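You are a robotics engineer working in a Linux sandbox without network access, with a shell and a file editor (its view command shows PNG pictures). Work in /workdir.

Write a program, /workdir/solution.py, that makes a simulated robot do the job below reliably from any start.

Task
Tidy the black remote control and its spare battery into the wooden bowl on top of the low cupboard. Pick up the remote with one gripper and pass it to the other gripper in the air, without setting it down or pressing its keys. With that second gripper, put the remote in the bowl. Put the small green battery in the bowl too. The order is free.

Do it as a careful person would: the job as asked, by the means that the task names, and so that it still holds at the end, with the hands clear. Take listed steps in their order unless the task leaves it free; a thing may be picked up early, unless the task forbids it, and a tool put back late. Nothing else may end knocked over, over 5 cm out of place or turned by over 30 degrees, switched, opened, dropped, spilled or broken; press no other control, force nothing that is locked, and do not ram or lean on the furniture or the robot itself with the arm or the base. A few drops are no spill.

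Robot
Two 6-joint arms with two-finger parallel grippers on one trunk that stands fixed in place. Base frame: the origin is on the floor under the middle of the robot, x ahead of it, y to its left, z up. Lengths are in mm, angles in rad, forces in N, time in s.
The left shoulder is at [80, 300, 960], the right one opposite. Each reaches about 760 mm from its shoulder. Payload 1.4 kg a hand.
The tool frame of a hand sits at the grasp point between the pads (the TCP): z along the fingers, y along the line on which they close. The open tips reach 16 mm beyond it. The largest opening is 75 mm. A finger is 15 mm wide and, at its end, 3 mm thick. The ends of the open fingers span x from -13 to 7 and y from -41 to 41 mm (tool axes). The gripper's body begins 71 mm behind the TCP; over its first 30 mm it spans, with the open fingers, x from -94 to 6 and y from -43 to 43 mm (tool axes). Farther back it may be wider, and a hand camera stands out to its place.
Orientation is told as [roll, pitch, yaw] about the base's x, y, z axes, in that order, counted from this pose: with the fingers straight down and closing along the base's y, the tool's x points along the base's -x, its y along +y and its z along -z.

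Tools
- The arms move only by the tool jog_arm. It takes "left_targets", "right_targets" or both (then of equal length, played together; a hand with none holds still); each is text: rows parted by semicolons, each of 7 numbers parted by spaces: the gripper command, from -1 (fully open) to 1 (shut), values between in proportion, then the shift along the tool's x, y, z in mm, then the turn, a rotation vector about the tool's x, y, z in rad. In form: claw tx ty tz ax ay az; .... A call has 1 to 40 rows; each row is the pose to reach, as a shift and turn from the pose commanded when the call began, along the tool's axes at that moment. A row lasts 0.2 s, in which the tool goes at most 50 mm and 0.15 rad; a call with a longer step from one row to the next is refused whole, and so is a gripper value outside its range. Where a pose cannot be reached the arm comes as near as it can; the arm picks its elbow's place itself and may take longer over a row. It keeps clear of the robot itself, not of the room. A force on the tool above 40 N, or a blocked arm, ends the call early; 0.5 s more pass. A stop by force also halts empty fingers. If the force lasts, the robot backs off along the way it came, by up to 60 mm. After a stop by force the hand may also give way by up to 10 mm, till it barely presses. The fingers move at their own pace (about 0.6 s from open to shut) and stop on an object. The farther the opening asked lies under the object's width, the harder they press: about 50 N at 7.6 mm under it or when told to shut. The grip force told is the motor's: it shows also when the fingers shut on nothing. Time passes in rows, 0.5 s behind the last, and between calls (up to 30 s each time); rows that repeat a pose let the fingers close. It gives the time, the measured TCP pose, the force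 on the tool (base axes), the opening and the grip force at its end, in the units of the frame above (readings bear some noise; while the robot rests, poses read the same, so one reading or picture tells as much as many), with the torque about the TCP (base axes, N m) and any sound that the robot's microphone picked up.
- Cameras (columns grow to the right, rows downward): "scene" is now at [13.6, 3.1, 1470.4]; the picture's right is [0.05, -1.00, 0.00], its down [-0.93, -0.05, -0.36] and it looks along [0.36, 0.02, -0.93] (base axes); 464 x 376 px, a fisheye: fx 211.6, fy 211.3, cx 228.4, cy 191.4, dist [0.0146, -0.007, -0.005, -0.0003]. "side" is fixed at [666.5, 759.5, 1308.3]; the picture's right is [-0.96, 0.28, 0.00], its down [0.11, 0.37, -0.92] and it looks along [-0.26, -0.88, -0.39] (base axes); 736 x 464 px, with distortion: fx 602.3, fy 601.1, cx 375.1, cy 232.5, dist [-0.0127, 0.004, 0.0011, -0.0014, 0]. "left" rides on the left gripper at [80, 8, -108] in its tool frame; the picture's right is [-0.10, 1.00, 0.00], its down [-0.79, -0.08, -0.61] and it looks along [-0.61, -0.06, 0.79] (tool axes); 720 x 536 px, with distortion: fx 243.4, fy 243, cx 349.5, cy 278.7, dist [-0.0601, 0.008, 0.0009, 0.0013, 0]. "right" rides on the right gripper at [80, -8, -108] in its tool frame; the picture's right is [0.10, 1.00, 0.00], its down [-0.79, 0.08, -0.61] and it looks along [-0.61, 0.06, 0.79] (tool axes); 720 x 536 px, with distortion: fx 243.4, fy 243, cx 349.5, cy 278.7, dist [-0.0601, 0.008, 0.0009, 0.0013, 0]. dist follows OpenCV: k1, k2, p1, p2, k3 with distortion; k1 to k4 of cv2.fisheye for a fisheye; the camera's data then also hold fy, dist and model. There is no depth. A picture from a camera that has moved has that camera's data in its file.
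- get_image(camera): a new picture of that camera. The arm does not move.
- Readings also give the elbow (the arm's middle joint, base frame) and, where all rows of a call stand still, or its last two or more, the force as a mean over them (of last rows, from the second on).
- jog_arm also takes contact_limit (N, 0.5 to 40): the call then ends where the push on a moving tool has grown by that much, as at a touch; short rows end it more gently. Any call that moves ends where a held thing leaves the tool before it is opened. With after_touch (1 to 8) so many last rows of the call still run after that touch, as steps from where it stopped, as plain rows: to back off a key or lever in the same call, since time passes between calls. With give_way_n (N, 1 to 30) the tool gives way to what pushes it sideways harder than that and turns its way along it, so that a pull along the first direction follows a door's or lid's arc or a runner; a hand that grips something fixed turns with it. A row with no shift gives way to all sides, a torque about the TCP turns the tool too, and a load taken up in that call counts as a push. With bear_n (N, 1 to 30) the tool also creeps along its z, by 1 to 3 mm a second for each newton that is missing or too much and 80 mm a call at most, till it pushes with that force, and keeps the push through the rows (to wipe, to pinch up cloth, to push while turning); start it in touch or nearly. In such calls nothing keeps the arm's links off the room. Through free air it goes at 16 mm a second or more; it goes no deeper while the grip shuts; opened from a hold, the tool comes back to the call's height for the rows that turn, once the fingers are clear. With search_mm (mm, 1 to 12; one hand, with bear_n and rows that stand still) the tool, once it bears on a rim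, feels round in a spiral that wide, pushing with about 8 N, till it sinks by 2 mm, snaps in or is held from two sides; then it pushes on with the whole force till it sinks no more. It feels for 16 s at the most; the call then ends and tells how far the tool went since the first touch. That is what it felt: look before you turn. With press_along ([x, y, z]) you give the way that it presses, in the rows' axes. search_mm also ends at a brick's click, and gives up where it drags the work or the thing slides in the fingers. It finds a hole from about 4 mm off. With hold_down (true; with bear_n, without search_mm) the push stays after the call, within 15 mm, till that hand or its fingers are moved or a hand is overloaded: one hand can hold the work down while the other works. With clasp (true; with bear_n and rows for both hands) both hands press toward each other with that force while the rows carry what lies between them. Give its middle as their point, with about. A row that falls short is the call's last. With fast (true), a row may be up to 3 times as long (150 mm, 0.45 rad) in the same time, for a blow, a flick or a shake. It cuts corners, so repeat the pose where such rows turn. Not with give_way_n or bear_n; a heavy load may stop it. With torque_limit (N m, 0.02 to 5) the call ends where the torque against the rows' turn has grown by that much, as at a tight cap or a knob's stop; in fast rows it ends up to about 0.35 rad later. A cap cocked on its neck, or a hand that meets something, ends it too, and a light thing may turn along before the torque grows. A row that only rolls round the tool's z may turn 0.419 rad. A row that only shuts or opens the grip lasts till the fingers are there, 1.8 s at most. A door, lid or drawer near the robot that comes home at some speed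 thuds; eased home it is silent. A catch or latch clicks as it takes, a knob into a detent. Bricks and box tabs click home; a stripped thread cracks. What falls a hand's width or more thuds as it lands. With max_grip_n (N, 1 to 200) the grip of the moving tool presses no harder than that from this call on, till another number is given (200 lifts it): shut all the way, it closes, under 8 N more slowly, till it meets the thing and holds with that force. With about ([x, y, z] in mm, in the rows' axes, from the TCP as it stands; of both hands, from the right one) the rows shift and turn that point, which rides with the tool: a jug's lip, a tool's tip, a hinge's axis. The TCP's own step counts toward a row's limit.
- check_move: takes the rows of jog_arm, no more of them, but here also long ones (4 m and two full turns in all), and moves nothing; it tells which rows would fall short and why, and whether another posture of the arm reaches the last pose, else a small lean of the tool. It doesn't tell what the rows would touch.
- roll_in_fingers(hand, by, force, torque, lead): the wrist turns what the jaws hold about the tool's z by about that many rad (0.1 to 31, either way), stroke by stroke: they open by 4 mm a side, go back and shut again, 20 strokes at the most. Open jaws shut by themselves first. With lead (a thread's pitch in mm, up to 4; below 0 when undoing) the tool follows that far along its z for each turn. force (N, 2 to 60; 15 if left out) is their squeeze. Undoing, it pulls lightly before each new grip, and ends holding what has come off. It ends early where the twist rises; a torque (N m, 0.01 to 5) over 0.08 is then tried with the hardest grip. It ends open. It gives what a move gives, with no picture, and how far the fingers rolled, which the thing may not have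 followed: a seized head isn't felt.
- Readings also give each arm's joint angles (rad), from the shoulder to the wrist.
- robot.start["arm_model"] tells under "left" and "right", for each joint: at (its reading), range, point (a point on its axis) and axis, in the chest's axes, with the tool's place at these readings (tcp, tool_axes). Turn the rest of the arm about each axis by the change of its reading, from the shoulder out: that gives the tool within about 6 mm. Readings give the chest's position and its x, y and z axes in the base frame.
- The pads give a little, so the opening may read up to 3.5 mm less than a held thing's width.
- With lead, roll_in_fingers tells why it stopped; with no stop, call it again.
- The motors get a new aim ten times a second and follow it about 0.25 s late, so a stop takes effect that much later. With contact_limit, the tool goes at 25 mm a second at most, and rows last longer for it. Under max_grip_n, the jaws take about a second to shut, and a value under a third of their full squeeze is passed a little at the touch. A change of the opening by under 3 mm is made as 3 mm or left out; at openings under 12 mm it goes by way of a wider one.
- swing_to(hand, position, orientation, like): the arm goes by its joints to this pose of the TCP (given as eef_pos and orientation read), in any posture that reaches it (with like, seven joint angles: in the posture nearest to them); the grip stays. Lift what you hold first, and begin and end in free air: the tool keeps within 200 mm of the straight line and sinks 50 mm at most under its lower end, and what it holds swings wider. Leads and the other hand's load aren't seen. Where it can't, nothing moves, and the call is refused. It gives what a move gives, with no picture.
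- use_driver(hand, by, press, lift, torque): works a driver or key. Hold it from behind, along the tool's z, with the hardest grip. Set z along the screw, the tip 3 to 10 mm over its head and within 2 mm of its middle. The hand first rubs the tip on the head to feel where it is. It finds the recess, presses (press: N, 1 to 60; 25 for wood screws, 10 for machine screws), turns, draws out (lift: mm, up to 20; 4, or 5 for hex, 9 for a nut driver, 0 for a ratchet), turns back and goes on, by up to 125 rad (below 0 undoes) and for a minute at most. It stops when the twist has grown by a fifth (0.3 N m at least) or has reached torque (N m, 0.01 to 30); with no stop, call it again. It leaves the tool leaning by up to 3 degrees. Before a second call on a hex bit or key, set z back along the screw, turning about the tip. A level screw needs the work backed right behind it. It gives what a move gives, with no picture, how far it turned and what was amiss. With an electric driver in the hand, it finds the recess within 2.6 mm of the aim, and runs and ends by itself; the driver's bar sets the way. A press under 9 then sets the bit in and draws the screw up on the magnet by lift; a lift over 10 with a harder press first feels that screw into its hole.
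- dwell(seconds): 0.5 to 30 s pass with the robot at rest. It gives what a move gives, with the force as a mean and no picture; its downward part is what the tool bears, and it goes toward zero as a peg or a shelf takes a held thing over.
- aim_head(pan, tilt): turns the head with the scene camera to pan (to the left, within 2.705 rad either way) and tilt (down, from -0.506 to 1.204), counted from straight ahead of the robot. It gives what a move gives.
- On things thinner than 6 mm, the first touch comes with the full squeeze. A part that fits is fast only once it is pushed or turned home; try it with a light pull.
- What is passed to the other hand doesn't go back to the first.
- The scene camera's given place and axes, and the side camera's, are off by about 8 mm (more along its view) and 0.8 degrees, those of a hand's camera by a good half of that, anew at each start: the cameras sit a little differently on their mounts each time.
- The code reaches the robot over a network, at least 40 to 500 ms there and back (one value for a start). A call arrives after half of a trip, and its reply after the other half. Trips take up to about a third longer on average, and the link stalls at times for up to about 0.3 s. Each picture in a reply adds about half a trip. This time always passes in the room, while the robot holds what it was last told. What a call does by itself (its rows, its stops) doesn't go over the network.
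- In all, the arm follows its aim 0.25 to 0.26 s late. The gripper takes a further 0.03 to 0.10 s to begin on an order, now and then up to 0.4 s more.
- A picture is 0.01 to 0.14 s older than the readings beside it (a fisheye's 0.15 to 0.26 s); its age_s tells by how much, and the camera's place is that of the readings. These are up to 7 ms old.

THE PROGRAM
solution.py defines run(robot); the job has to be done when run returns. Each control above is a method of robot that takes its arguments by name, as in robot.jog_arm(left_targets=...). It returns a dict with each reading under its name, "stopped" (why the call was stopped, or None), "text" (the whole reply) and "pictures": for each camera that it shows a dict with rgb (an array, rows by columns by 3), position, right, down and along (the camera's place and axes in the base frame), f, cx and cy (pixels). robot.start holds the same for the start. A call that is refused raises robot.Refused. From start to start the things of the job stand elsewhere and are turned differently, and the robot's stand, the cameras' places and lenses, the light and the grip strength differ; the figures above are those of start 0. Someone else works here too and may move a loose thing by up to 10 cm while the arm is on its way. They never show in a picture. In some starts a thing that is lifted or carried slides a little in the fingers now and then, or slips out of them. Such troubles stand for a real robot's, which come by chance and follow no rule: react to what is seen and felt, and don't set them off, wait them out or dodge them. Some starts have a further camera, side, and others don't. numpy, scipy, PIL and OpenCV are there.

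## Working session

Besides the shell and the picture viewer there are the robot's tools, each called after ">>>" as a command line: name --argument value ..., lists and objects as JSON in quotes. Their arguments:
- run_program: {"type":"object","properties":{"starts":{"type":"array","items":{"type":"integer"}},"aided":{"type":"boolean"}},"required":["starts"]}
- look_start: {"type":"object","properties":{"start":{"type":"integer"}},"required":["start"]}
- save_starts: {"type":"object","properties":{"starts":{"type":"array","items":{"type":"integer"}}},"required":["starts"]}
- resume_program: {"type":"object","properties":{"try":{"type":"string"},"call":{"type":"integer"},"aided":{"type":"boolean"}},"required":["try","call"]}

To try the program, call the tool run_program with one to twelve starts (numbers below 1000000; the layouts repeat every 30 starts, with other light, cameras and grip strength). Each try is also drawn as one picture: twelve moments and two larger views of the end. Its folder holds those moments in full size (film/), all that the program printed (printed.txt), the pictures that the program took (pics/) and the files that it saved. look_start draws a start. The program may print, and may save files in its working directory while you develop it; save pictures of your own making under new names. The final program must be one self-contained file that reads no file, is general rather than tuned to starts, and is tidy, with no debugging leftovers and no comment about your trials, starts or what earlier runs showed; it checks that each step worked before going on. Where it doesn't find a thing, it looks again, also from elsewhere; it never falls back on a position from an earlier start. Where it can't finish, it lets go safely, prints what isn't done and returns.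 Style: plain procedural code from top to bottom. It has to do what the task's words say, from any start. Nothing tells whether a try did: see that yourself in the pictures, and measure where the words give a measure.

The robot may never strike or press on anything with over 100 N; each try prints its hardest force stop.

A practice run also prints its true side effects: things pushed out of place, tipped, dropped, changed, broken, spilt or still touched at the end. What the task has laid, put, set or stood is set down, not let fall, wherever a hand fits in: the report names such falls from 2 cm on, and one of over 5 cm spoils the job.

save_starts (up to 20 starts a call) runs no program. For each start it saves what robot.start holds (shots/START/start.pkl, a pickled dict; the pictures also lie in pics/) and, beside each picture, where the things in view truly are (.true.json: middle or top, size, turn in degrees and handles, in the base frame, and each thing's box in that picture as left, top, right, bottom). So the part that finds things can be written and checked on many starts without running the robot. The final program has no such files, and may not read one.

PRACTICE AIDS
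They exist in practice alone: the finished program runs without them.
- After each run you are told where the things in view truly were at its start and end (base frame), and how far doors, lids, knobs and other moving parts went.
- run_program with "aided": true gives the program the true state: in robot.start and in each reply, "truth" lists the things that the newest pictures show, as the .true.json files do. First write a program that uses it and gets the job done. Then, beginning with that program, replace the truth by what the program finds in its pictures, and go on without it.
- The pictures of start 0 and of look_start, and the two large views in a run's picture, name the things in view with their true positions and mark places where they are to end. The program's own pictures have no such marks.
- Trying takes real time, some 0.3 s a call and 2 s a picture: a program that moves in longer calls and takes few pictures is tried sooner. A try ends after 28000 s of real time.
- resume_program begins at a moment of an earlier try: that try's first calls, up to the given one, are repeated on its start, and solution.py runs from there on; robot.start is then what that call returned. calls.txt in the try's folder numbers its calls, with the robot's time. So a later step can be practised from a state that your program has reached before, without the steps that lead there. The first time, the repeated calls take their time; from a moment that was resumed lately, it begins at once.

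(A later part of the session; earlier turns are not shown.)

```bash
cd /workdir; cat src/5_task.py; cat build.sh; cat dev/wrap.py
```

```text
# ---------------------------------------------------------------- finding

def holder(rig, name):
    return next((hand for hand in HANDS if rig.held[hand] == name), None)


def from_bowl(rig, pose):
    """The level offset of a pose from the bowl's middle."""
    return (pose[:3, 3] - rig.seen["bowl"][:3, 3]) * [1, 1, 0]


def near_bowl(rig, name):
    return bool(np.linalg.norm(from_bowl(rig, rig.seen[name])) < 320)


def follow(rig, hand, name, and_bowl=False):
    """Measure a resting thing anew with the hand's camera, and the bowl too if asked for and in view.

    Tells whether they are about where they were. A small difference comes from the arm's
    readings, and so carries the other things along.
    """
    view = look(rig, hand)
    if rig.held[hand]:
        hide(view, placed(read_tool(rig, hand) @ rig.in_hand[hand], CORNERS[rig.held[hand]]), 8)
    poses = {each: locate(view, each, rig.seen[each], by_hand=True) for each in [name] + ["bowl"] * and_bowl}
    if poses[name] is None:
        raise Setback(f"the {name} is not where it was")
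    poses = {each: pose for each, pose in poses.items() if pose is not None}
    steady = all(np.all(np.less(apart(pose, rig.seen[each]), (40, 20 * DEG))) for each, pose in poses.items())
    drift = steady * (poses[name] - rig.seen[name])[:3, 3] * [1, 1, 0]
    rig.seen = {each: shifted(pose, drift) for each, pose in rig.seen.items()} | poses
    return steady


def take_view(rig, hand, tool):
    park(rig, other(hand))
    set_opening(rig, hand, OPEN)
    travel(rig, hand, tool)


def look_in_bowl(rig, hand, name):
    """A thing is done with once enough of its colour shows inside the bowl."""
    view = look(rig, hand)
    bowl = locate(view, "bowl", rig.seen["bowl"], by_hand=True)
    if bowl is not None:
        rig.seen["bowl"] = bowl
    middle = rig.seen["bowl"][:3, 3]
    flat = top_view(view, middle[2] + IN_BOWL_Z[name] + HEIGHT[name] / 2, 2.0)
    inside = np.linalg.norm(flat.places[..., :2] - middle[:2], axis=-1) < (75 if name == "battery" else 100)
    share = np.sum(getattr(flat, name) & inside) * flat.cell ** 2 / (LENGTH[name] * WIDTH[name])
    if share > (0.2 if name == "battery" else 0.45):
        rig.done.add(name)


def missing(rig, names):
    return [name for name in names if name not in rig.seen and name not in rig.done and not holder(rig, name)]


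def note_things(rig, camera):
    """Note where missing things stand on the top. What shows within the bowl's round is not on the top."""
    view = look(rig, camera)
    for name in missing(rig, ("bowl", *LENGTH)):
        pose = locate(view, name, by_hand=camera in HANDS)
        if pose is None or "bowl" in rig.seen and np.linalg.norm(from_bowl(rig, pose)) < 65 + LENGTH[name] / 4:
            continue
        rig.seen[name] = pose


def survey(rig, name):
    """Find the bowl and a thing: with the head camera, then in the bowl, then with the hands' cameras."""
    needed = ("bowl", name)
    if not missing(rig, needed):
        return
    for hand in HANDS:
        park(rig, hand)
    for pan, tilt in ((0.05, 0.97), (-0.3, 0.85), (0.35, 1.15)):
        rig.now = rig.robot.aim_head(pan=pan, tilt=tilt)
        rig.now = rig.robot.dwell(seconds=0.5)
        note_things(rig, "scene")
        if not missing(rig, needed):
            return
    if "bowl" in rig.seen and not rig.held["left"]:
        take_view(rig, "left", overhead("left", rig.seen["bowl"][:3, 3]))
        look_in_bowl(rig, "left", name)
    for hand, x, y in LOOKOUTS:
        if missing(rig, needed) and not rig.held[hand]:
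            take_view(rig, hand, overhead(hand, np.array([x, y, TOP])))
            note_things(rig, hand)
    if "bowl" not in rig.seen:
        rig.done.clear()
    if missing(rig, needed):
        raise Setback("cannot find the " + " and the ".join(missing(rig, needed)))


# ---------------------------------------------------------------- handling

def gap_fits(rig, hand, name):
    return abs(read_gap(rig, hand) - WIDTH[name]) < 6


def check_grip(rig, hand):
    if not gap_fits(rig, hand, rig.held[hand]):
        raise Setback(f"the {hand} hand has lost the {rig.held[hand]}")


def pick(rig, hand, name):
    """Come down on a lying thing, aiming on the way, grip it and lift it. Breaks off if things have moved."""
    for distance in [HOVER_HIGH] * near_bowl(rig, name) + [HOVER_FAR, HOVER_NEAR]:
        grip = plan_grip(rig, hand, name)[1]
        if grip is None:
            return
        set_opening(rig, hand, opening_for(name, grip))
        tool = hover(rig.seen[name] @ grip, distance)
        travel(rig, hand, raised(hand, tool, 0) if distance == HOVER_HIGH else tool)
        if not follow(rig, hand, name, and_bowl=distance == HOVER_HIGH):
            return
    tool = rig.seen.pop(name) @ grip
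    slide(rig, hand, shifted(tool, [0, 0, 4]), step=12)
    slide(rig, hand, shifted(tool, [0, 0, -PRESS]), step=6)
    set_opening(rig, hand, 0)
    if not gap_fits(rig, hand, name):
        raise Setback(f"the {hand} hand missed the {name}")
    rig.held[hand], rig.in_hand[hand] = name, squared_up(grip)
    slide(rig, hand, hover(read_tool(rig, hand), 50))
    check_grip(rig, hand)


def draw_nearer(rig, hand, name):
    """Draw a thing that cannot be gripped where it lies towards the robot, with the shut fingers."""
    set_opening(rig, hand, 0)
    for aimed in (False, True):
        tool = plan_hook(rig, hand, name)
        if tool is None:
            raise Setback(f"the {name} is out of reach")
        travel(rig, hand, shifted(tool, [0, 0, HOVER_NEAR]))
        if not aimed and not follow(rig, hand, name):
            return
    out = outward(hand, rig.seen.pop(name)[:3, 3])
    slide(rig, hand, tool, step=8)
    slide(rig, hand, shifted(tool, -90 * out), step=5)
    slide(rig, hand, shifted(read_tool(rig, hand), 8 * out))
    lift(rig, hand, 60)


def fetch(rig, hand, name):
    """Look at a thing from above, and at the bowl too if that is near; then pick it up or draw it in."""
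    near = near_bowl(rig, name)
    place = rig.seen[name][:3, 3] - 0.3 * near * from_bowl(rig, rig.seen[name])
    take_view(rig, hand, plan_overview(rig, hand, name, place))
    if not follow(rig, hand, name, and_bowl=near):
        return
    if plan_grip(rig, hand, name)[1] is not None:
        pick(rig, hand, name)
    else:
        draw_nearer(rig, hand, name)


def let_go(rig, hand, rise):
    set_opening(rig, hand, read_gap(rig, hand) + RELEASE + 2)
    rig.held[hand] = None
    lift(rig, hand, rise)


def set_down(rig, hand):
    tool = plan_set_down(rig, hand)
    travel(rig, hand, hover(tool, HOVER_NEAR))
    check_grip(rig, hand)
    slide(rig, hand, shifted(tool, [0, 0, -2]), step=10)
    let_go(rig, hand, 60)


def measure_held(view, field, tool, remote, spread, trials):
    """The pose of the remote that a tool holds, which may have sagged; and the share of its outline found."""
    best = (remote, 0.0)
    for angle in (0, 12, 24):
        pose, found = measure(view, "remote", field, drooped(tool, remote, angle * DEG), spread, trials)
        if found > best[1] + 0.1:
            best = (pose, found)
        if found > 0.85:
            break
    return best


def gauge_remote(rig, hand):
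    """Measure how the remote sits in the hand that holds it. Tells whether that is about as before."""
    tool, before = read_tool(rig, hand), rig.in_hand[hand]
    pose, found = measure_held(look(rig, hand), yellowness, tool, tool @ before, (7, 2, 6, 2, 7, 2),
                               shifts(range(-16, 17, 4), (-2, 0, 2), (-4, 0, 4), (-2, 0, 2), (-4, 0, 4)))
    square_to_fingers = abs(pose[:3, 1] @ tool[:3, 1]) > np.cos(6 * DEG)
    if found > 0.5 and square_to_fingers:
        rig.in_hand[hand] = inverse(tool) @ pose
    return np.all(np.less(apart(rig.in_hand[hand], before), (10, 7 * DEG)))


def pass_remote(rig):
    """Pass the remote from the first hand to the second, in the air. Breaks off if it hangs badly for that."""
    park(rig, TAKER)
    travel(rig, GIVER, plan_meeting(rig) @ inverse(rig.in_hand[GIVER]))
    check_grip(rig, GIVER)
    remote = read_tool(rig, GIVER) @ rig.in_hand[GIVER]
    grip = taking_grip(rig, remote)
    set_opening(rig, TAKER, OPEN)
    travel(rig, TAKER, hover(remote @ grip, HOVER_FAR))
    for distance in (HOVER_NEAR, 0):
        trials = shifts(range(-20, 21, 5), range(-21, 22, 3), (-12, 0, 12), (-6, -3, 0, 3, 6))
        remote, found = measure_held(look(rig, TAKER), brightness, read_tool(rig, GIVER), remote,
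                                     (15, 15, 12, 4, 6, 6), trials)
        check_grip(rig, GIVER)
        if found < 0.5:
            raise Setback("the second hand does not see the remote")
        if abs(remote[2, 0]) > np.sin(9 * DEG) or clear_of_things(rig, placed(remote @ grip, hand_cloud(OPEN))) < 18:
            rig.in_hand[GIVER] = inverse(read_tool(rig, GIVER)) @ remote
            return
        slide(rig, TAKER, hover(remote @ grip, distance), step=10)
    set_opening(rig, TAKER, 0)
    if not gap_fits(rig, TAKER, "remote"):
        raise Setback("the second hand missed the remote")
    rig.held[GIVER], rig.held[TAKER], rig.passed = None, "remote", True
    rig.in_hand[TAKER] = squared_up(inverse(remote) @ read_tool(rig, TAKER))
    set_opening(rig, GIVER, OPEN)
    slide(rig, GIVER, hover(read_tool(rig, GIVER), 60))
    check_grip(rig, TAKER)
    park(rig, GIVER)


def lay_in_bowl(rig, hand, name):
    """Carry the load over the bowl, aim, lower it, let go and look. Breaks off if the bowl or the load has moved."""
    tool = plan_in_bowl(rig, hand, name)[0]
    if tool is None:
        raise Setback("the bowl is out of reach")
    lying = shifted(tool @ rig.in_hand[hand], -rig.seen["bowl"][:3, 3])
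    travel(rig, hand, lifted_clear(rig, hand, tool, REST_Z["bowl"] + 25))
    check_grip(rig, hand)
    if name == "remote" and not gauge_remote(rig, hand) or not follow(rig, hand, "bowl"):
        return
    tool = rig.seen["bowl"] @ lying @ inverse(rig.in_hand[hand])
    depth = read_tool(rig, hand)[2, 3] - tool[2, 3]
    move(rig, hand, *(raised(hand, tool, depth * (1 - share)) for share in (0, *shares(depth, 0, 12))))
    check_grip(rig, hand)
    if read_tool(rig, hand)[2, 3] > tool[2, 3] + 18:
        raise Setback(f"the {name} does not go down into the bowl")
    let_go(rig, hand, depth + 20)
    set_opening(rig, hand, OPEN)
    look_in_bowl(rig, hand, name)


# ---------------------------------------------------------------- the job

def battery_step(rig):
    """The next step for the battery. If the hand that has it cannot reach into the bowl, the other takes over."""
    hand = holder(rig, "battery")
    if hand is None:
        place = rig.seen["battery"][:3, 3]
        hand = min(HANDS, key=lambda hand: (plan_grip(rig, hand, "battery")[0] + 5 * (hand == GIVER),
                                            np.linalg.norm(place - SHOULDER[hand])))
        fetch(rig, hand, "battery")
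    elif hand == GIVER and plan_in_bowl(rig, hand, "battery")[1] > 13:
        set_down(rig, hand)
    else:
        lay_in_bowl(rig, hand, "battery")


def remote_step(rig):
    """The next step for the remote. Once passed, it does not go back to the first hand."""
    hand = holder(rig, "remote")
    if hand is None:
        fetch(rig, TAKER if rig.passed else GIVER, "remote")
    elif hand == GIVER:
        pass_remote(rig)
    else:
        lay_in_bowl(rig, hand, "remote")


def advance(rig, name):
    survey(rig, name)
    if name not in rig.done:
        {"battery": battery_step, "remote": remote_step}[name](rig)


def recover(rig):
    """Forget what may have moved, and bring the hands up into free air, the empty ones first."""
    rig.seen = {}
    for hand in HANDS:
        if rig.held[hand] and not gap_fits(rig, hand, rig.held[hand]):
            rig.held[hand] = None
    for hand in sorted(HANDS, key=lambda hand: bool(rig.held[hand])):
        if not rig.held[hand] and rig.opening[hand] == 0:
            set_opening(rig, hand, read_gap(rig, hand) + RELEASE)
        lift(rig, hand, max(REST_Z["bowl"] + 70 - read_tool(rig, hand)[2, 3], 1))


def withdraw(rig):
    """Lay down whatever is still held, and take the hands away."""
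    for hand in HANDS:
        if rig.held[hand]:
            survey(rig, "bowl")
            set_down(rig, hand)
        park(rig, hand)


def attempt(rig, step, *arguments):
    """Tells whether a step went through."""
    try:
        step(rig, *arguments)
    except (Setback, rig.robot.Refused) as trouble:
        print(f"Setback: {trouble}")
        return False
    return True


def start_up(robot):
    rig = SimpleNamespace(robot=robot, now=robot.start, adrift=set(HANDS), opening=dict.fromkeys(HANDS, OPEN),
                          held=dict.fromkeys(HANDS), in_hand={}, seen={}, done=set(), passed=False,
                          command={}, mount={}, mount_quality=dict.fromkeys(HANDS, -1.0))
    for hand in HANDS:
        rig.command[hand] = read_tool(rig, hand)
        calibrate(rig, hand, robot.start["pictures"][hand])
    return rig


def run(robot):
    rig = start_up(robot)
    attempt(rig, recover)
    for name in ("battery", "remote"):
        rig.setbacks = 0
        for _ in range(MOST_STEPS):
            if not attempt(rig, advance, name):
                rig.setbacks += 1
                attempt(rig, recover)
            if name in rig.done or rig.setbacks == MOST_SETBACKS:
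                break
        for _ in range(3):
            if attempt(rig, withdraw):
                break
            attempt(rig, recover)
    for name in LENGTH:
        print(f"The {name} is in the bowl." if name in rig.done else f"Not done: the {name} is not in the bowl.")
#!/bin/bash
cd /workdir
python - "$1" <<'P'
import glob,sys
parts=[open(f).read().strip('\n') for f in sorted(glob.glob('src/[0-9]_*.py'))]
s='\n\n\n'.join(parts)+'\n'
if sys.argv[1]=='dev': s+=open('dev/wrap.py').read()
open('solution.py','w').write(s); compile(s,'solution.py','exec'); print(len(s.splitlines()),'lines')
P


# ======================= development wrapper
import pickle, traceback, copy
np.set_printoptions(precision=1, suppress=True, linewidth=200)
_LOG = []
_NAMES = {'remote control': 'remote', 'rechargeable battery': 'battery', 'wooden salad bowl': 'bowl'}
_S = SimpleNamespace(n=0, truth={}, rig=None, t=0, out=[])
def _say(*a):
    _S.out.append(' '.join(str(x) for x in ('#%d' % _S.n, '%.0fs' % _S.t) + a))
def _note(r):
    for t in r.get('truth') or []:
        if t['name'] in _NAMES: _S.truth[_NAMES[t['name']]] = dict(t, n=_S.n)
        elif 'key' in t['name']: _S.truth[t['name']] = dict(t, n=_S.n)
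    if 'time_s' in r: _S.t = r['time_s']
class _Rob:
    def __init__(s, r): s.r = r; s.start = r.start; s.Refused = r.Refused; _note(r.start)
    def __getattr__(s, name):
        def call(**kw):
            try: r = getattr(s.r, name)(**kw)
            except s.r.Refused as e:
                _S.n += 1; _say('REFUSED', name, str(e)[:200]); raise
            _S.n += 1; _note(r)
            rr = {k: v for k, v in r.items() if k not in ('pictures', 'truth')}
            _LOG.append(('call', _S.n, name, kw, rr))
            if r.get('stopped'): _say('STOPPED', r['stopped'])
            for line in r.get('text', '').splitlines():
                if any(w in line.lower() for w in ('short', 'sound', 'thud', 'click', 'itself', 'heard', 'note')): _say('TEXT', line[:300])
            return r
        return call
def _f(T): 
    y, p, r = Rotation.from_matrix(T[:3, :3]).as_euler('ZYX', degrees=True)
    return '(%.0f %.0f %.0f y%.0f p%.1f r%.1f)' % (*T[:3, 3], y, p, r)
def _t(name):
    t = _S.truth.get(name)
    return '' if not t else 'true%s %s y%s t%s' % ('' if t['n'] == _S.n else '@%d' % t['n'], [round(v) for v in t['centre']], None if t.get('yaw') is None else round(t['yaw'] + 90), t.get('tilt'))
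def _state(rig): return copy.deepcopy({k: v for k, v in vars(rig).items() if k not in ('robot', 'now')} | {'now': {k: v for k, v in rig.now.items() if k not in ('pictures', 'truth', 'text')}})
def _wrap(name, after=None, before=None):
    f = globals()[name]
    def g(*a, **k):
        if before: before(*a, **k)
        r = f(*a, **k)
        if after: after(r, *a, **k)
        return r
    globals()[name] = g
def _looked(v, rig, camera):
    v.n = _S.n
    _LOG.append(('look', _S.n, camera, {k: x if k != 'rgb' else cv2.imencode('.png', x)[1] for k, x in v.picture.items()}, v.pose, _state(rig), copy.deepcopy(_S.truth)))
def _measured(r, view, name, field, guess, spread, trials):
    _LOG.append(('measure', view.n, name, guess, r[0], r[1], np.packbits(view.hidden > 0.5)))
    _say('  measure', name, _f(r[0]), 'found %.2f' % r[1], _t(name))
def _moved(r, rig, hand, *tools, **k):
    T = read_tool(rig, hand)
    _say('    move', hand, _f(pose_of(T[:3, 3], T[:3, :3] @ attitude())), 'err', T[:3, 3] - tools[-1][:3, 3], '%.1fdeg' % (apart(T, tools[-1])[1] / DEG), 'F', np.array(rig.now[hand + '_wrist_force']), 'gap', read_gap(rig, hand))
_wrap('look', _looked); _wrap('measure', _measured); _wrap('move', _moved)
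_wrap('set_opening', lambda r, rig, hand, o: _say('    open', hand, round(o), 'gap', read_gap(rig, hand), 'force', rig.now[hand + '_grasp_force'], 'z %.0f' % read_tool(rig, hand)[2, 3]))
_wrap('look_in_bowl', lambda r, rig, v, name: _say('  in_bowl', name, name in rig.done, _t(name)))
_wrap('calibrate', lambda r, rig, hand, p: _say('  calibrate', hand, '%.2f' % rig.mount_quality[hand], rig.mount[hand][:3, 3]))
for _n in _STEPS if '_STEPS' in globals() else ('fetch', 'pick', 'withdraw', 'set_down', 'draw_nearer', 'pass_remote', 'lay_in_bowl', 'recover', 'let_go'):
    if _n in globals(): _wrap(_n, before=lambda rig, *a, _n=_n, **k: _say(_n.upper(), *[x for x in a if isinstance(x, str)]))
_print = print
def print(*a): _say('PRINT', *a); _print(*a)
_run = run
def run(robot):
    try: _run(_Rob(robot))
    except Exception: _say('CRASH', traceback.format_exc()); _print('CRASH', traceback.format_exc()[-600:])
    finally:
        pickle.dump(_LOG, open('log.pkl', 'wb')); open('trace.txt', 'w').write('\n'.join(_S.out) + '\n')
```

```bash
cd /workdir; sed -n 1,200p runs/017_start114/trace.txt | cut -c1-150; ls runs/017_start114 runs/017_start114/film | head -40
```

```text
#0 0s   calibrate left 0.98 [  78.6    6.9 -105.9]
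#0 0s   calibrate right 0.82 [  87.    -3.8 -116.1]
#0 0s RECOVER
#1 3s     move left (305 302 980 y0 p0.5 r-0.3) err [0.5 1.  0.2] 0.4deg F [ 0.4  0.  -3.2] gap 75.0
#2 5s     move right (400 -298 978 y0 p-0.7 r0.3) err [ 0.2  0.6 -2.1] 0.1deg F [-3.4 -0.8 -1.7] gap 75.0
#4 8s     move left (311 402 990 y20 p-8.3 r0.3) err [1.  2.5 0.3] 0.4deg F [ 0.1 -0.3 -2.5] gap 75.0
#6 11s     move right (308 -401 990 y-20 p-7.9 r0.0) err [-2.3 -0.6 -0.5] 0.3deg F [ 4.6 -0.8  2.7] gap 75.0
#9 13s   measure bowl (497 191 911 y-0 p-0.0 r0.0) found 1.00 true [506, 179, 855] y72 t0
#9 13s   measure remote (449 -245 808 y21 p0.0 r0.0) found 1.00 true [448, -249, 809] y200 t0
#9 13s   measure battery (520 -49 807 y63 p0.0 r-0.0) found 1.00 true [522, -57, 807] y238 t0
#9 13s FETCH left battery
#10 17s     open left 75 gap 75.0 force 0.0 z 991
#11 21s     move left (451 60 1000 y-32 p-15.9 r-0.2) err [-2.   0.   0.4] 0.3deg F [ 1.7 -0.7  1.2] gap 75.0
#12 21s   measure battery (515 -47 807 y58 p-0.0 r0.0) found 1.00 true [522, -57, 807] y238 t0
#12 21s   measure battery (515 -47 807 y58 p0.0 r0.0) found 1.00 true [522, -57, 807] y238 t0
#12 21s   measure bowl (519 187 910 y0 p3.9 r0.5) found 0.94 true [506, 179, 855] y72 t0
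#12 21s   measure bowl (519 187 910 y0 p3.9 r0.5) found 0.94 true [506, 179, 855] y72 t0
#12 21s PICK left battery
#13 25s     open left 31 gap 30.4 force 0.1 z 1000
#14 28s     move left (487 -53 952 y63 p-13.9 r-20.6) err [ 1.7 -1.9  2. ] 0.5deg F [-10.   10.2  -4.1] gap 30.4
#15 28s   measure battery (521 -51 807 y57 p0.0 r0.0) found 1.00 true [522, -57, 807] y238 t0
#15 28s   measure battery (521 -51 807 y57 p0.0 r0.0) found 1.00 true [522, -57, 807] y238 t0
#15 28s   measure bowl (511 179 915 y-0 p2.1 r2.0) found 0.86 true [506, 179, 855] y72 t0
#16 32s     open left 38 gap 38.4 force 0.1 z 953
#17 40s     move left (500 -49 893 y-134 p14.3 r18.3) err [-0.1  0.3 -1.7] 0.4deg F [ 2.9 -1.3  1.7] gap 38.4
#18 40s   measure battery (525 -52 807 y57 p-0.0 r0.0) found 1.00 true [522, -57, 807] y238 t0
#18 40s   measure battery (525 -52 807 y57 p0.0 r0.0) found 1.00 true [522, -57, 807] y238 t0
#19 42s     open left 38 gap 38.4 force 0.0 z 893
#20 44s     move left (514 -51 856 y-133 p14.1 r18.8) err [1.5 0.4 1.5] 0.3deg F [-0.5 -0.6  2.5] gap 38.4
#21 44s   measure battery (527 -51 806 y57 p-0.0 r0.0) found 1.00 true [522, -57, 807] y238 t0
#21 44s   measure battery (527 -51 807 y57 p-0.0 r0.0) found 1.00 true [522, -57, 807] y238 t0
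#22 47s     move left (524 -54 825 y-133 p14.2 r19.3) err [ 1.6 -2.   4.8] 0.7deg F [-7.2  6.6  0.9] gap 38.4
#23 49s     move left (524 -55 823 y-133 p15.1 r20.0) err [ 1.8 -3.  15.1] 1.6deg F [ 2.  -4.3  7.2] gap 38.4
#24 50s     open left 0 gap 12.7 force 57.1 z 819
#25 52s     move left (512 -53 864 y-133 p15.2 r19.4) err [-1.2 -0.4 -3.8] 0.3deg F [ 0.2  1.1 -1.5] gap 12.7
#25 52s LAY_IN_BOWL left battery
#27 66s     move left (511 169 965 y75 p-7.8 r-5.5) err [-3.4 -0.5 -1.6] 0.6deg F [ 5.3 -1.   2.2] gap 12.7
#28 66s   measure bowl (506 179 910 y0 p1.7 r2.3) found 0.96 true [506, 179, 855] y72 t0
#28 66s   measure bowl (506 179 910 y-0 p1.7 r2.2) found 0.96 true [506, 179, 855] y72 t0
#29 70s     move left (500 174 836 y74 p-9.5 r2.3) err [-1.1  1.1  0.5] 0.2deg F [ 5.7 -1.5  3.4] gap 12.7
#29 70s LET_GO left
#30 72s     open left 30 gap 29.8 force 0.0 z 834
#31 74s     move left (498 174 983 y76 p-9.2 r-6.0) err [-0.4  0.3 -0.1] 0.5deg F [-5.3  2.1 -3.5] gap 29.8
#32 76s     open left 75 gap 75.0 force 0.0 z 983
#33 76s   measure bowl (506 180 909 y0 p2.1 r2.3) found 0.98 true [506, 179, 855] y72 t0
#33 76s   measure bowl (506 180 909 y0 p2.1 r2.3) found 0.98 true [506, 179, 855] y72 t0
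#33 76s   in_bowl battery True true [501, 179, 815] y75 t34
#33 76s WITHDRAW
#34 80s     move left (308 400 990 y20 p-8.5 r-0.0) err [-1.6 -0.2  0.5] 0.5deg F [4.2 0.9 1.9] gap 75.0
#34 80s FETCH right remote
#35 81s     open right 75 gap 75.0 force 0.0 z 989
#36 83s     move right (375 -256 1001 y8 p-9.8 r0.0) err [-0.   0.5  0.8] 0.4deg F [-2.1  0.2 -0.4] gap 75.0
#37 83s   calibrate right 1.00 [  83.6   -2.4 -110.2]
#37 83s   measure remote (470 -234 806 y19 p-5.2 r-7.0) found 1.00 true [448, -249, 809] y200 t0
#37 83s   measure remote (471 -234 802 y19 p-6.6 r2.5) found 1.00 true [448, -249, 809] y200 t0
#37 83s PICK right remote
#38 86s     open right 75 gap 75.0 force 0.1 z 1001
#39 88s     move right (370 -264 883 y25 p-42.7 r-9.2) err [-1.  -0.9  2.1] 0.3deg F [4.8 1.9 0.5] gap 75.0
#40 88s   measure remote (461 -242 814 y19 p2.9 r-0.3) found 0.76 true [448, -249, 809] y200 t0
#40 88s   measure remote (462 -240 820 y20 p-2.1 r0.5) found 0.90 true [448, -249, 809] y200 t0
#41 90s     open right 75 gap 75.0 force 0.1 z 883
#42 91s     move right (385 -270 865 y21 p-41.1 r-0.3) err [ 4.  -0.7  4.1] 1.2deg F [-3.8  1.2  0.2] gap 75.0
#43 91s   measure remote (461 -245 810 y19 p3.6 r-0.0) found 0.78 true [448, -249, 809] y200 t0
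#43 91s   measure remote (462 -242 820 y20 p-4.1 r0.7) found 0.94 true [448, -249, 809] y200 t0
#44 94s     move right (388 -268 828 y19 p-41.5 r1.2) err [-4.5 -0.6  1.8] 0.7deg F [-7.7  0.5 12.9] gap 74.7
#45 95s     move right (388 -268 826 y19 p-41.6 r0.8) err [-4.3 -0.1 11.3] 0.7deg F [-15.1   0.1  28.4] gap 74.4
#46 97s STOPPED stopped in row 1 (right hand): the force on the tool passed its limit at 40 N (the readings are from after the stop); the commanded po
#46 97s PRINT Setback: stopped in row 1 (right hand): the force on the tool passed its limit at 40 N (the readings are from after the stop); the comma
#46 97s RECOVER
#47 98s     move left (307 400 990 y20 p-8.3 r0.0) err [-0.7 -0.2 -0.9] 0.1deg F [-0.4 -0.5 -1.4] gap 75.0
#48 99s     open right 84 gap 74.4 force 0.0 z 830
#49 102s     move right (388 -263 975 y19 p-41.7 r1.0) err [-0.9 -0.4 -4.7] 1.1deg F [-1.1 -1.6 -3. ] gap 74.7
#51 105s     move right (310 -400 990 y-20 p-7.9 r0.3) err [-0.3  0.2 -0.2] 0.4deg F [-3.1  2.1 -2.3] gap 74.7
#54 108s   measure bowl (497 191 911 y-0 p-0.0 r0.0) found 1.00 true [506, 179, 855] y72 t0
#54 108s   measure remote (450 -245 808 y21 p0.0 r0.0) found 1.00 true [449, -249, 809] y200 t0
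#54 108s FETCH right remote
#55 110s     open right 75 gap 74.7 force 0.1 z 990
#56 113s     move right (398 -291 1000 y43 p-9.9 r0.0) err [-0.8  1.2  0.4] 0.1deg F [-3.2 -1.1 -1.5] gap 74.7
#57 113s   measure remote (469 -232 804 y19 p-6.4 r-16.6) found 0.99 true [449, -249, 809] y200 t0
#57 113s   measure remote (469 -232 805 y19 p-6.3 r-16.6) found 0.99 true [449, -249, 809] y200 t0
#57 113s PICK right remote
#58 115s     open right 75 gap 74.7 force 0.1 z 1000
#59 118s     move right (366 -254 877 y32 p-42.4 r-22.2) err [-1.3 -0.4 -0.3] 0.3deg F [3.  2.  0.8] gap 74.7
#60 118s   measure remote (463 -237 820 y20 p-2.8 r1.7) found 0.90 true [449, -249, 809] y200 t0
#61 120s     open right 75 gap 74.7 force 0.0 z 877
#62 121s     move right (381 -267 860 y19 p-40.8 r1.9) err [-0.4 -0.9 -0. ] 0.3deg F [-3.2  1.5  0.5] gap 74.7
#63 121s   measure remote (463 -241 822 y20 p-5.9 r0.9) found 1.00 true [449, -249, 809] y200 t0
#64 124s STOPPED stopped in row 3 (right hand): the force on the tool passed its limit at 40 N (the readings are from after the stop); the commanded p
#64 124s PRINT Setback: stopped in row 3 (right hand): the force on the tool passed its limit at 40 N (the readings are from after the stop); the comm
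#64 124s RECOVER
#65 125s     move left (307 400 991 y20 p-8.4 r-0.0) err [-0. -0. -1.] 0.0deg F [-0.2  0.  -1. ] gap 75.0
#66 128s     move right (389 -267 981 y19 p-43.1 r1.5) err [-0.4 -0.3  0.8] 0.2deg F [ 1.8  1.5 -2.4] gap 74.7
#68 131s     move right (310 -401 987 y-20 p-7.7 r0.2) err [ 0.2 -0.9 -2.7] 0.4deg F [-0.2  0.9 -1.4] gap 74.7
#71 134s   measure bowl (497 191 911 y-0 p-0.0 r0.0) found 1.00 true [506, 179, 855] y72 t0
#71 134s   measure remote (450 -245 808 y21 p0.0 r0.0) found 1.00 true [449, -249, 809] y200 t0
#71 134s FETCH right remote
#72 136s     open right 75 gap 74.7 force 0.1 z 988
#73 138s     move right (387 -210 1002 y-27 p-9.9 r-0.1) err [0.2 2.6 1.5] 0.3deg F [-6.9 -2.7 -4.5] gap 74.7
#74 138s   measure remote (465 -236 808 y18 p-4.2 r16.5) found 0.99 true [449, -249, 809] y200 t0
#74 138s   measure remote (466 -236 806 y19 p-4.4 r15.8) found 1.00 true [449, -249, 809] y200 t0
#74 138s PICK right remote
#75 141s     open right 75 gap 74.7 force 0.1 z 1002
#76 144s     move right (370 -279 882 y6 p-40.4 r20.8) err [-2.2  0.8 -0.1] 0.3deg F [ 3.8 -0.2  0. ] gap 74.7
#77 144s   measure remote (461 -248 812 y19 p4.3 r-0.3) found 0.82 true [449, -249, 809] y200 t0
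#77 144s   measure remote (462 -246 819 y20 p-1.5 r0.1) found 0.92 true [449, -249, 809] y200 t0
#78 146s     open right 75 gap 74.7 force 0.1 z 882
#79 147s     move right (378 -275 859 y20 p-39.4 r0.0) err [-2.5  0.3 -1.6] 0.2deg F [-2.4 -0.7  0.1] gap 74.7
#80 147s   measure remote (463 -240 821 y20 p-4.1 r0.2) found 0.95 true [449, -249, 809] y200 t0
#81 150s     move right (387 -267 828 y19 p-40.9 r0.8) err [-6.2 -0.9  1.2] 1.3deg F [-8.1 -2.8 14.7] gap 74.4
#82 151s     move right (386 -267 824 y19 p-40.8 r0.9) err [-7.2 -1.5  9.4] 1.4deg F [-17.1  -3.1  29.3] gap 74.4
#83 152s STOPPED stopped in row 1 (right hand): the force on the tool passed its limit at 50 N (the readings are from after the stop); the commanded p
#83 152s PRINT Setback: stopped in row 1 (right hand): the force on the tool passed its limit at 50 N (the readings are from after the stop); the comm
#83 152s RECOVER
#84 154s     move left (308 400 991 y20 p-8.4 r-0.0) err [-0.1  0.  -1. ] 0.1deg F [-1.  -0.8 -1.1] gap 75.0
#85 155s     open right 84 gap 75.0 force 0.1 z 831
#86 157s     move right (390 -267 977 y20 p-41.6 r0.2) err [-3.   3.3 -2.7] 0.7deg F [-0.5  0.  -3.8] gap 75.0
#88 161s     move right (310 -400 988 y-20 p-7.9 r0.1) err [-0.1 -0.5 -1.5] 0.1deg F [-5.3  2.9 -3.3] gap 75.0
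#91 164s   measure bowl (497 191 911 y-0 p-0.0 r0.0) found 1.00 true [506, 179, 855] y72 t0
#91 164s   measure remote (452 -244 808 y21 p0.0 r0.0) found 1.00 true [451, -248, 809] y199 t0
#91 164s FETCH right remote
#92 166s     open right 75 gap 75.0 force 0.0 z 989
#93 170s     move right (439 -312 1002 y78 p-10.2 r-0.4) err [1.3 0.3 1.5] 0.5deg F [-9.4 -1.3 -4.3] gap 75.0
#94 170s   measure remote (465 -233 807 y19 p-4.7 r-11.9) found 1.00 true [451, -248, 809] y199 t0
#94 170s   measure remote (465 -232 807 y18 p-4.8 r-11.8) found 1.00 true [451, -248, 809] y199 t0
#94 170s PICK right remote
#95 172s     open right 75 gap 75.0 force 0.0 z 1001
#96 175s     move right (364 -257 882 y28 p-41.5 r-15.5) err [-0.4  0.4 -0.2] 0.4deg F [4.1 0.  0.5] gap 75.0
#97 175s   measure remote (465 -236 812 y20 p4.3 r0.8) found 0.77 true [451, -248, 809] y199 t0
#97 175s   measure remote (466 -236 820 y19 p-2.0 r0.7) found 0.90 true [451, -248, 809] y199 t0
#98 177s     open right 75 gap 75.0 force 0.1 z 882
#99 179s     move right (388 -265 862 y19 p-40.5 r0.5) err [3.1 0.  1.7] 0.7deg F [-3.9  0.7  0.9] gap 75.0
#100 179s   measure remote (465 -243 811 y18 p3.1 r-0.2) found 0.79 true [451, -248, 809] y199 t0
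#100 179s   measure remote (465 -240 821 y20 p-4.2 r1.0) found 0.94 true [451, -248, 809] y199 t0
#101 181s     move right (393 -266 829 y19 p-41.7 r1.0) err [-2.9 -0.8  2. ] 0.6deg F [-5.4  0.8  9.5] gap 74.7
#102 183s     move right (393 -266 827 y19 p-42.2 r1.0) err [-2.8 -0.6 11.8] 0.7deg F [-17.4   1.1  24.2] gap 74.4
#103 184s STOPPED stopped in row 1 (right hand): the force on the tool passed its limit at 48 N (the readings are from after the stop); the commanded 
#103 184s PRINT Setback: stopped in row 1 (right hand): the force on the tool passed its limit at 48 N (the readings are from after the stop); the com
#103 184s RECOVER
#104 185s     move left (308 400 992 y20 p-8.5 r-0.0) err [-0.2 -0.1 -0.9] 0.0deg F [-1.9 -0.3 -1.2] gap 75.0
#105 186s     open right 76 gap 74.7 force 0.1 z 830
#106 189s     move right (396 -267 979 y19 p-42.7 r0.4) err [-2.8  0.  -0.9] 0.5deg F [-3.1 -1.2 -3.5] gap 74.7
#108 192s     move right (309 -401 988 y-20 p-7.9 r-0.0) err [-0.8 -1.1 -1.8] 0.1deg F [-4.6  2.2 -2.8] gap 74.7
#111 195s   measure bowl (497 191 911 y-0 p-0.0 r0.0) found 1.00 true [506, 179, 855] y72 t0
#111 195s   measure remote (461 -243 808 y21 p0.0 r0.0) found 1.00 true [460, -247, 809] y199 t0
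#111 195s FETCH right remote
#112 197s     open right 75 gap 74.7 force 0.0 z 988
#113 200s     move right (427 -180 1001 y-62 p-10.1 r1.7) err [-0.7  0.8  1.1] 0.4deg F [-8.  -3.  -4.8] gap 74.7
#114 200s   measure remote (473 -236 802 y18 p-4.2 r12.0) found 1.00 true [460, -247, 809] y199 t0
#114 200s   measure remote (473 -236 802 y18 p-4.3 r12.0) found 1.00 true [460, -247, 809] y199 t0
#114 200s PICK right remote
#115 202s     open right 75 gap 74.7 force 0.1 z 1001
#116 206s     move right (376 -276 878 y8 p-40.9 r15.9) err [-2.5  0.4 -0.7] 0.3deg F [-0.4  0.2  0.1] gap 74.7
#117 206s   measure remote (474 -244 812 y18 p4.1 r-0.6) found 0.79 true [460, -247, 809] y199 t0
#117 206s   measure remote (515 -215 790 y20 p-4.7 r26.5) found 0.68 true [460, -247, 809] y199 t0
#118 208s     open right 75 gap 74.7 force 0.0 z 878
#119 210s     move right (395 -270 862 y18 p-34.3 r-0.4) err [0.6 0.4 0.7] 0.4deg F [-5.5 -0.7 -0.8] gap 74.7
#120 210s   measure remote (473 -239 814 y19 p-1.4 r0.4) found 0.92 true [460, -247, 809] y199 t0
#120 210s   measure remote (473 -239 814 y19 p-1.3 r0.3) found 0.92 true [460, -247, 809] y199 t0
#121 213s     move right (399 -265 828 y19 p-38.4 r0.9) err [-4.2 -1.3  3.9] 1.1deg F [-5.1 -0.5 12.9] gap 74.4
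#122 214s     move right (399 -265 824 y19 p-39.1 r0.9) err [-4.9 -0.8 12.7] 0.5deg F [-15.1  -2.6  28.9] gap 74.4
#123 216s     open right 0 gap 47.4 force 56.3 z 827
#124 218s     move right (387 -271 868 y19 p-40.6 r0.7) err [-6.5 -1.6 -5.2] 1.3deg F [ 0.3 -0.2 -5.4] gap 47.4
#124 218s PASS_REMOTE
#125 223s     move right (459 -128 911 y94 p-37.2 r-0.1) err [ 2.5 -2.2 -1.6] 0.8deg F [-2.4 -0.4 -1.4] gap 47.4
#126 224s     open left 75 gap 75.0 force 0.0 z 993
#127 228s     move left (447 19 980 y-86 p-25.8 r0.1) err [-1.   0.2 -0.9] 0.2deg F [ 3.7 -1.7  1.1] gap 75.0
#128 228s   measure remote (454 -80 880 y94 p2.7 r4.9) found 0.95 true [456, -75, 893] y-85 t5
#128 228s PASS_REMOTE
#129 234s     move left (310 400 986 y20 p-8.2 r-0.0) err [-0.3  0.1 -4. ] 0.3deg F [3.6 1.3 2.9] gap 75.0
#130 235s     move right (464 -105 927 y102 p-38.7 r-5.9) err [ 1.2 -1.6 -5.9] 1.1deg F [-2.4 -0.6 -3.2] gap 47.4
#131 236s     open left 75 gap 75.0 force 0.1 z 986
#132 240s     move left (448 19 975 y-82 p-25.6 r-0.8) err [-0.8  1.8 -2.2] 0.5deg F [0.1 1.1 0.8] gap 75.0
#133 240s   measure remote (460 -56 898 y98 p1.0 r-0.0) found 0.98 true [458, -53, 909] y-81 t2
#134 243s     move left (451 8 937 y-82 p-26.2 r0.4) err [ 0.  -1.   0.7] 0.4deg F [1.4 0.8 3.5] gap 75.0
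#135 243s   measure remote (459 -58 899 y98 p0.1 r0.0) found 0.96 true [458, -53, 910] y-81 t2
#136 246s     move left (451 -2 897 y-82 p-25.3 r0.0) err [-0.6  0.4 -4.6] 0.2deg F [ 3.1 -1.6  3.3] gap 75.0
#137 248s     open left 0 gap 47.1 force 57.0 z 895
#138 249s     open right 75 gap 75.0 force 0.0 z 932
#139 251s     move right (467 -122 992 y103 p-39.7 r-7.3) err [1.1 1.1 3.8] 0.4deg F [-7.4  1.  -1.5] gap 75.0
#140 255s     move right (310 -400 989 y-20 p-8.2 r0.1) err [ 0.4  0.1 -0.8] 0.2deg F [ 4.6 -1.4  2.4] gap 75.0
#140 255s LAY_IN_BOWL left remote
#141 260s     move left (452 220 979 y-23 p-17.9 r1.0) err [-2.7  1.2 -9.7] 1.5deg F [ 6.6 -1.4  1.4] gap 47.1
#142 260s   measure remote (505 198 978 y157 p-10.8 r-2.4) found 0.40 true [499, 199, 987] y-22 t7
#142 260s   measure remote (503 199 966 y158 p-19.1 r-2.6) found 0.44 true [499, 199, 987] y-22 t7
#142 260s   measure remote (500 200 954 y158 p-27.3 r-2.6) found 0.50 true [499, 199, 987] y-22 t7
#143 260s   measure bowl (505 181 907 y0 p1.2 r0.3) found 0.88 true [506, 179, 855] y72 t0
#143 260s   measure bowl (505 181 907 y0 p1.2 r0.3) found 0.88 true [506, 179, 855] y72 t0
#144 265s     move left (454 205 877 y-23 p-18.8 r1.2) err [ 4.8 -0.6 -3.8] 0.7deg F [ 1.6 -1.   2.8] gap 47.1
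#144 265s LET_GO left
#145 266s     open left 64 gap 64.2 force 0.0 z 877
#146 269s     move left (453 206 988 y-23 p-18.1 r1.0) err [-1.3  0.9 -7.5] 0.7deg F [-3.1 -0.2 -1.9] gap 64.2
#147 270s     open left 75 gap 75.0 force 0.1 z 988
#148 270s   measure bowl (504 181 906 y0 p2.0 r0.5) found 0.91 true [506, 179, 855] y72 t0
#148 270s   measure bowl (504 181 906 y0 p2.0 r0.4) found 0.89 true [506, 179, 855] y72 t0
#148 270s   in_bowl remote True true [502, 185, 883] y-22 t12
#148 270s WITHDRAW
#149 274s     move left (308 399 986 y20 p-7.3 r-0.0) err [-2.4 -0.8 -4.1] 0.7deg F [5.  1.2 2.3] gap 75.0
#149 274s PRINT The remote is in the bowl.
#149 274s PRINT The battery is in the bowl.
runs/017_start114:
calls.txt
film
film.png
log.pkl
pics
printed.txt
solution.py
trace.txt

runs/017_start114/film:
00_0s.png
01_14s.png
02_40s.png
03_75s.png
04_94s.png
05_108s.png
06_129s.png
07_151s.png
08_175s.png
09_206s.png
10_246s.png
11_275s.png
```

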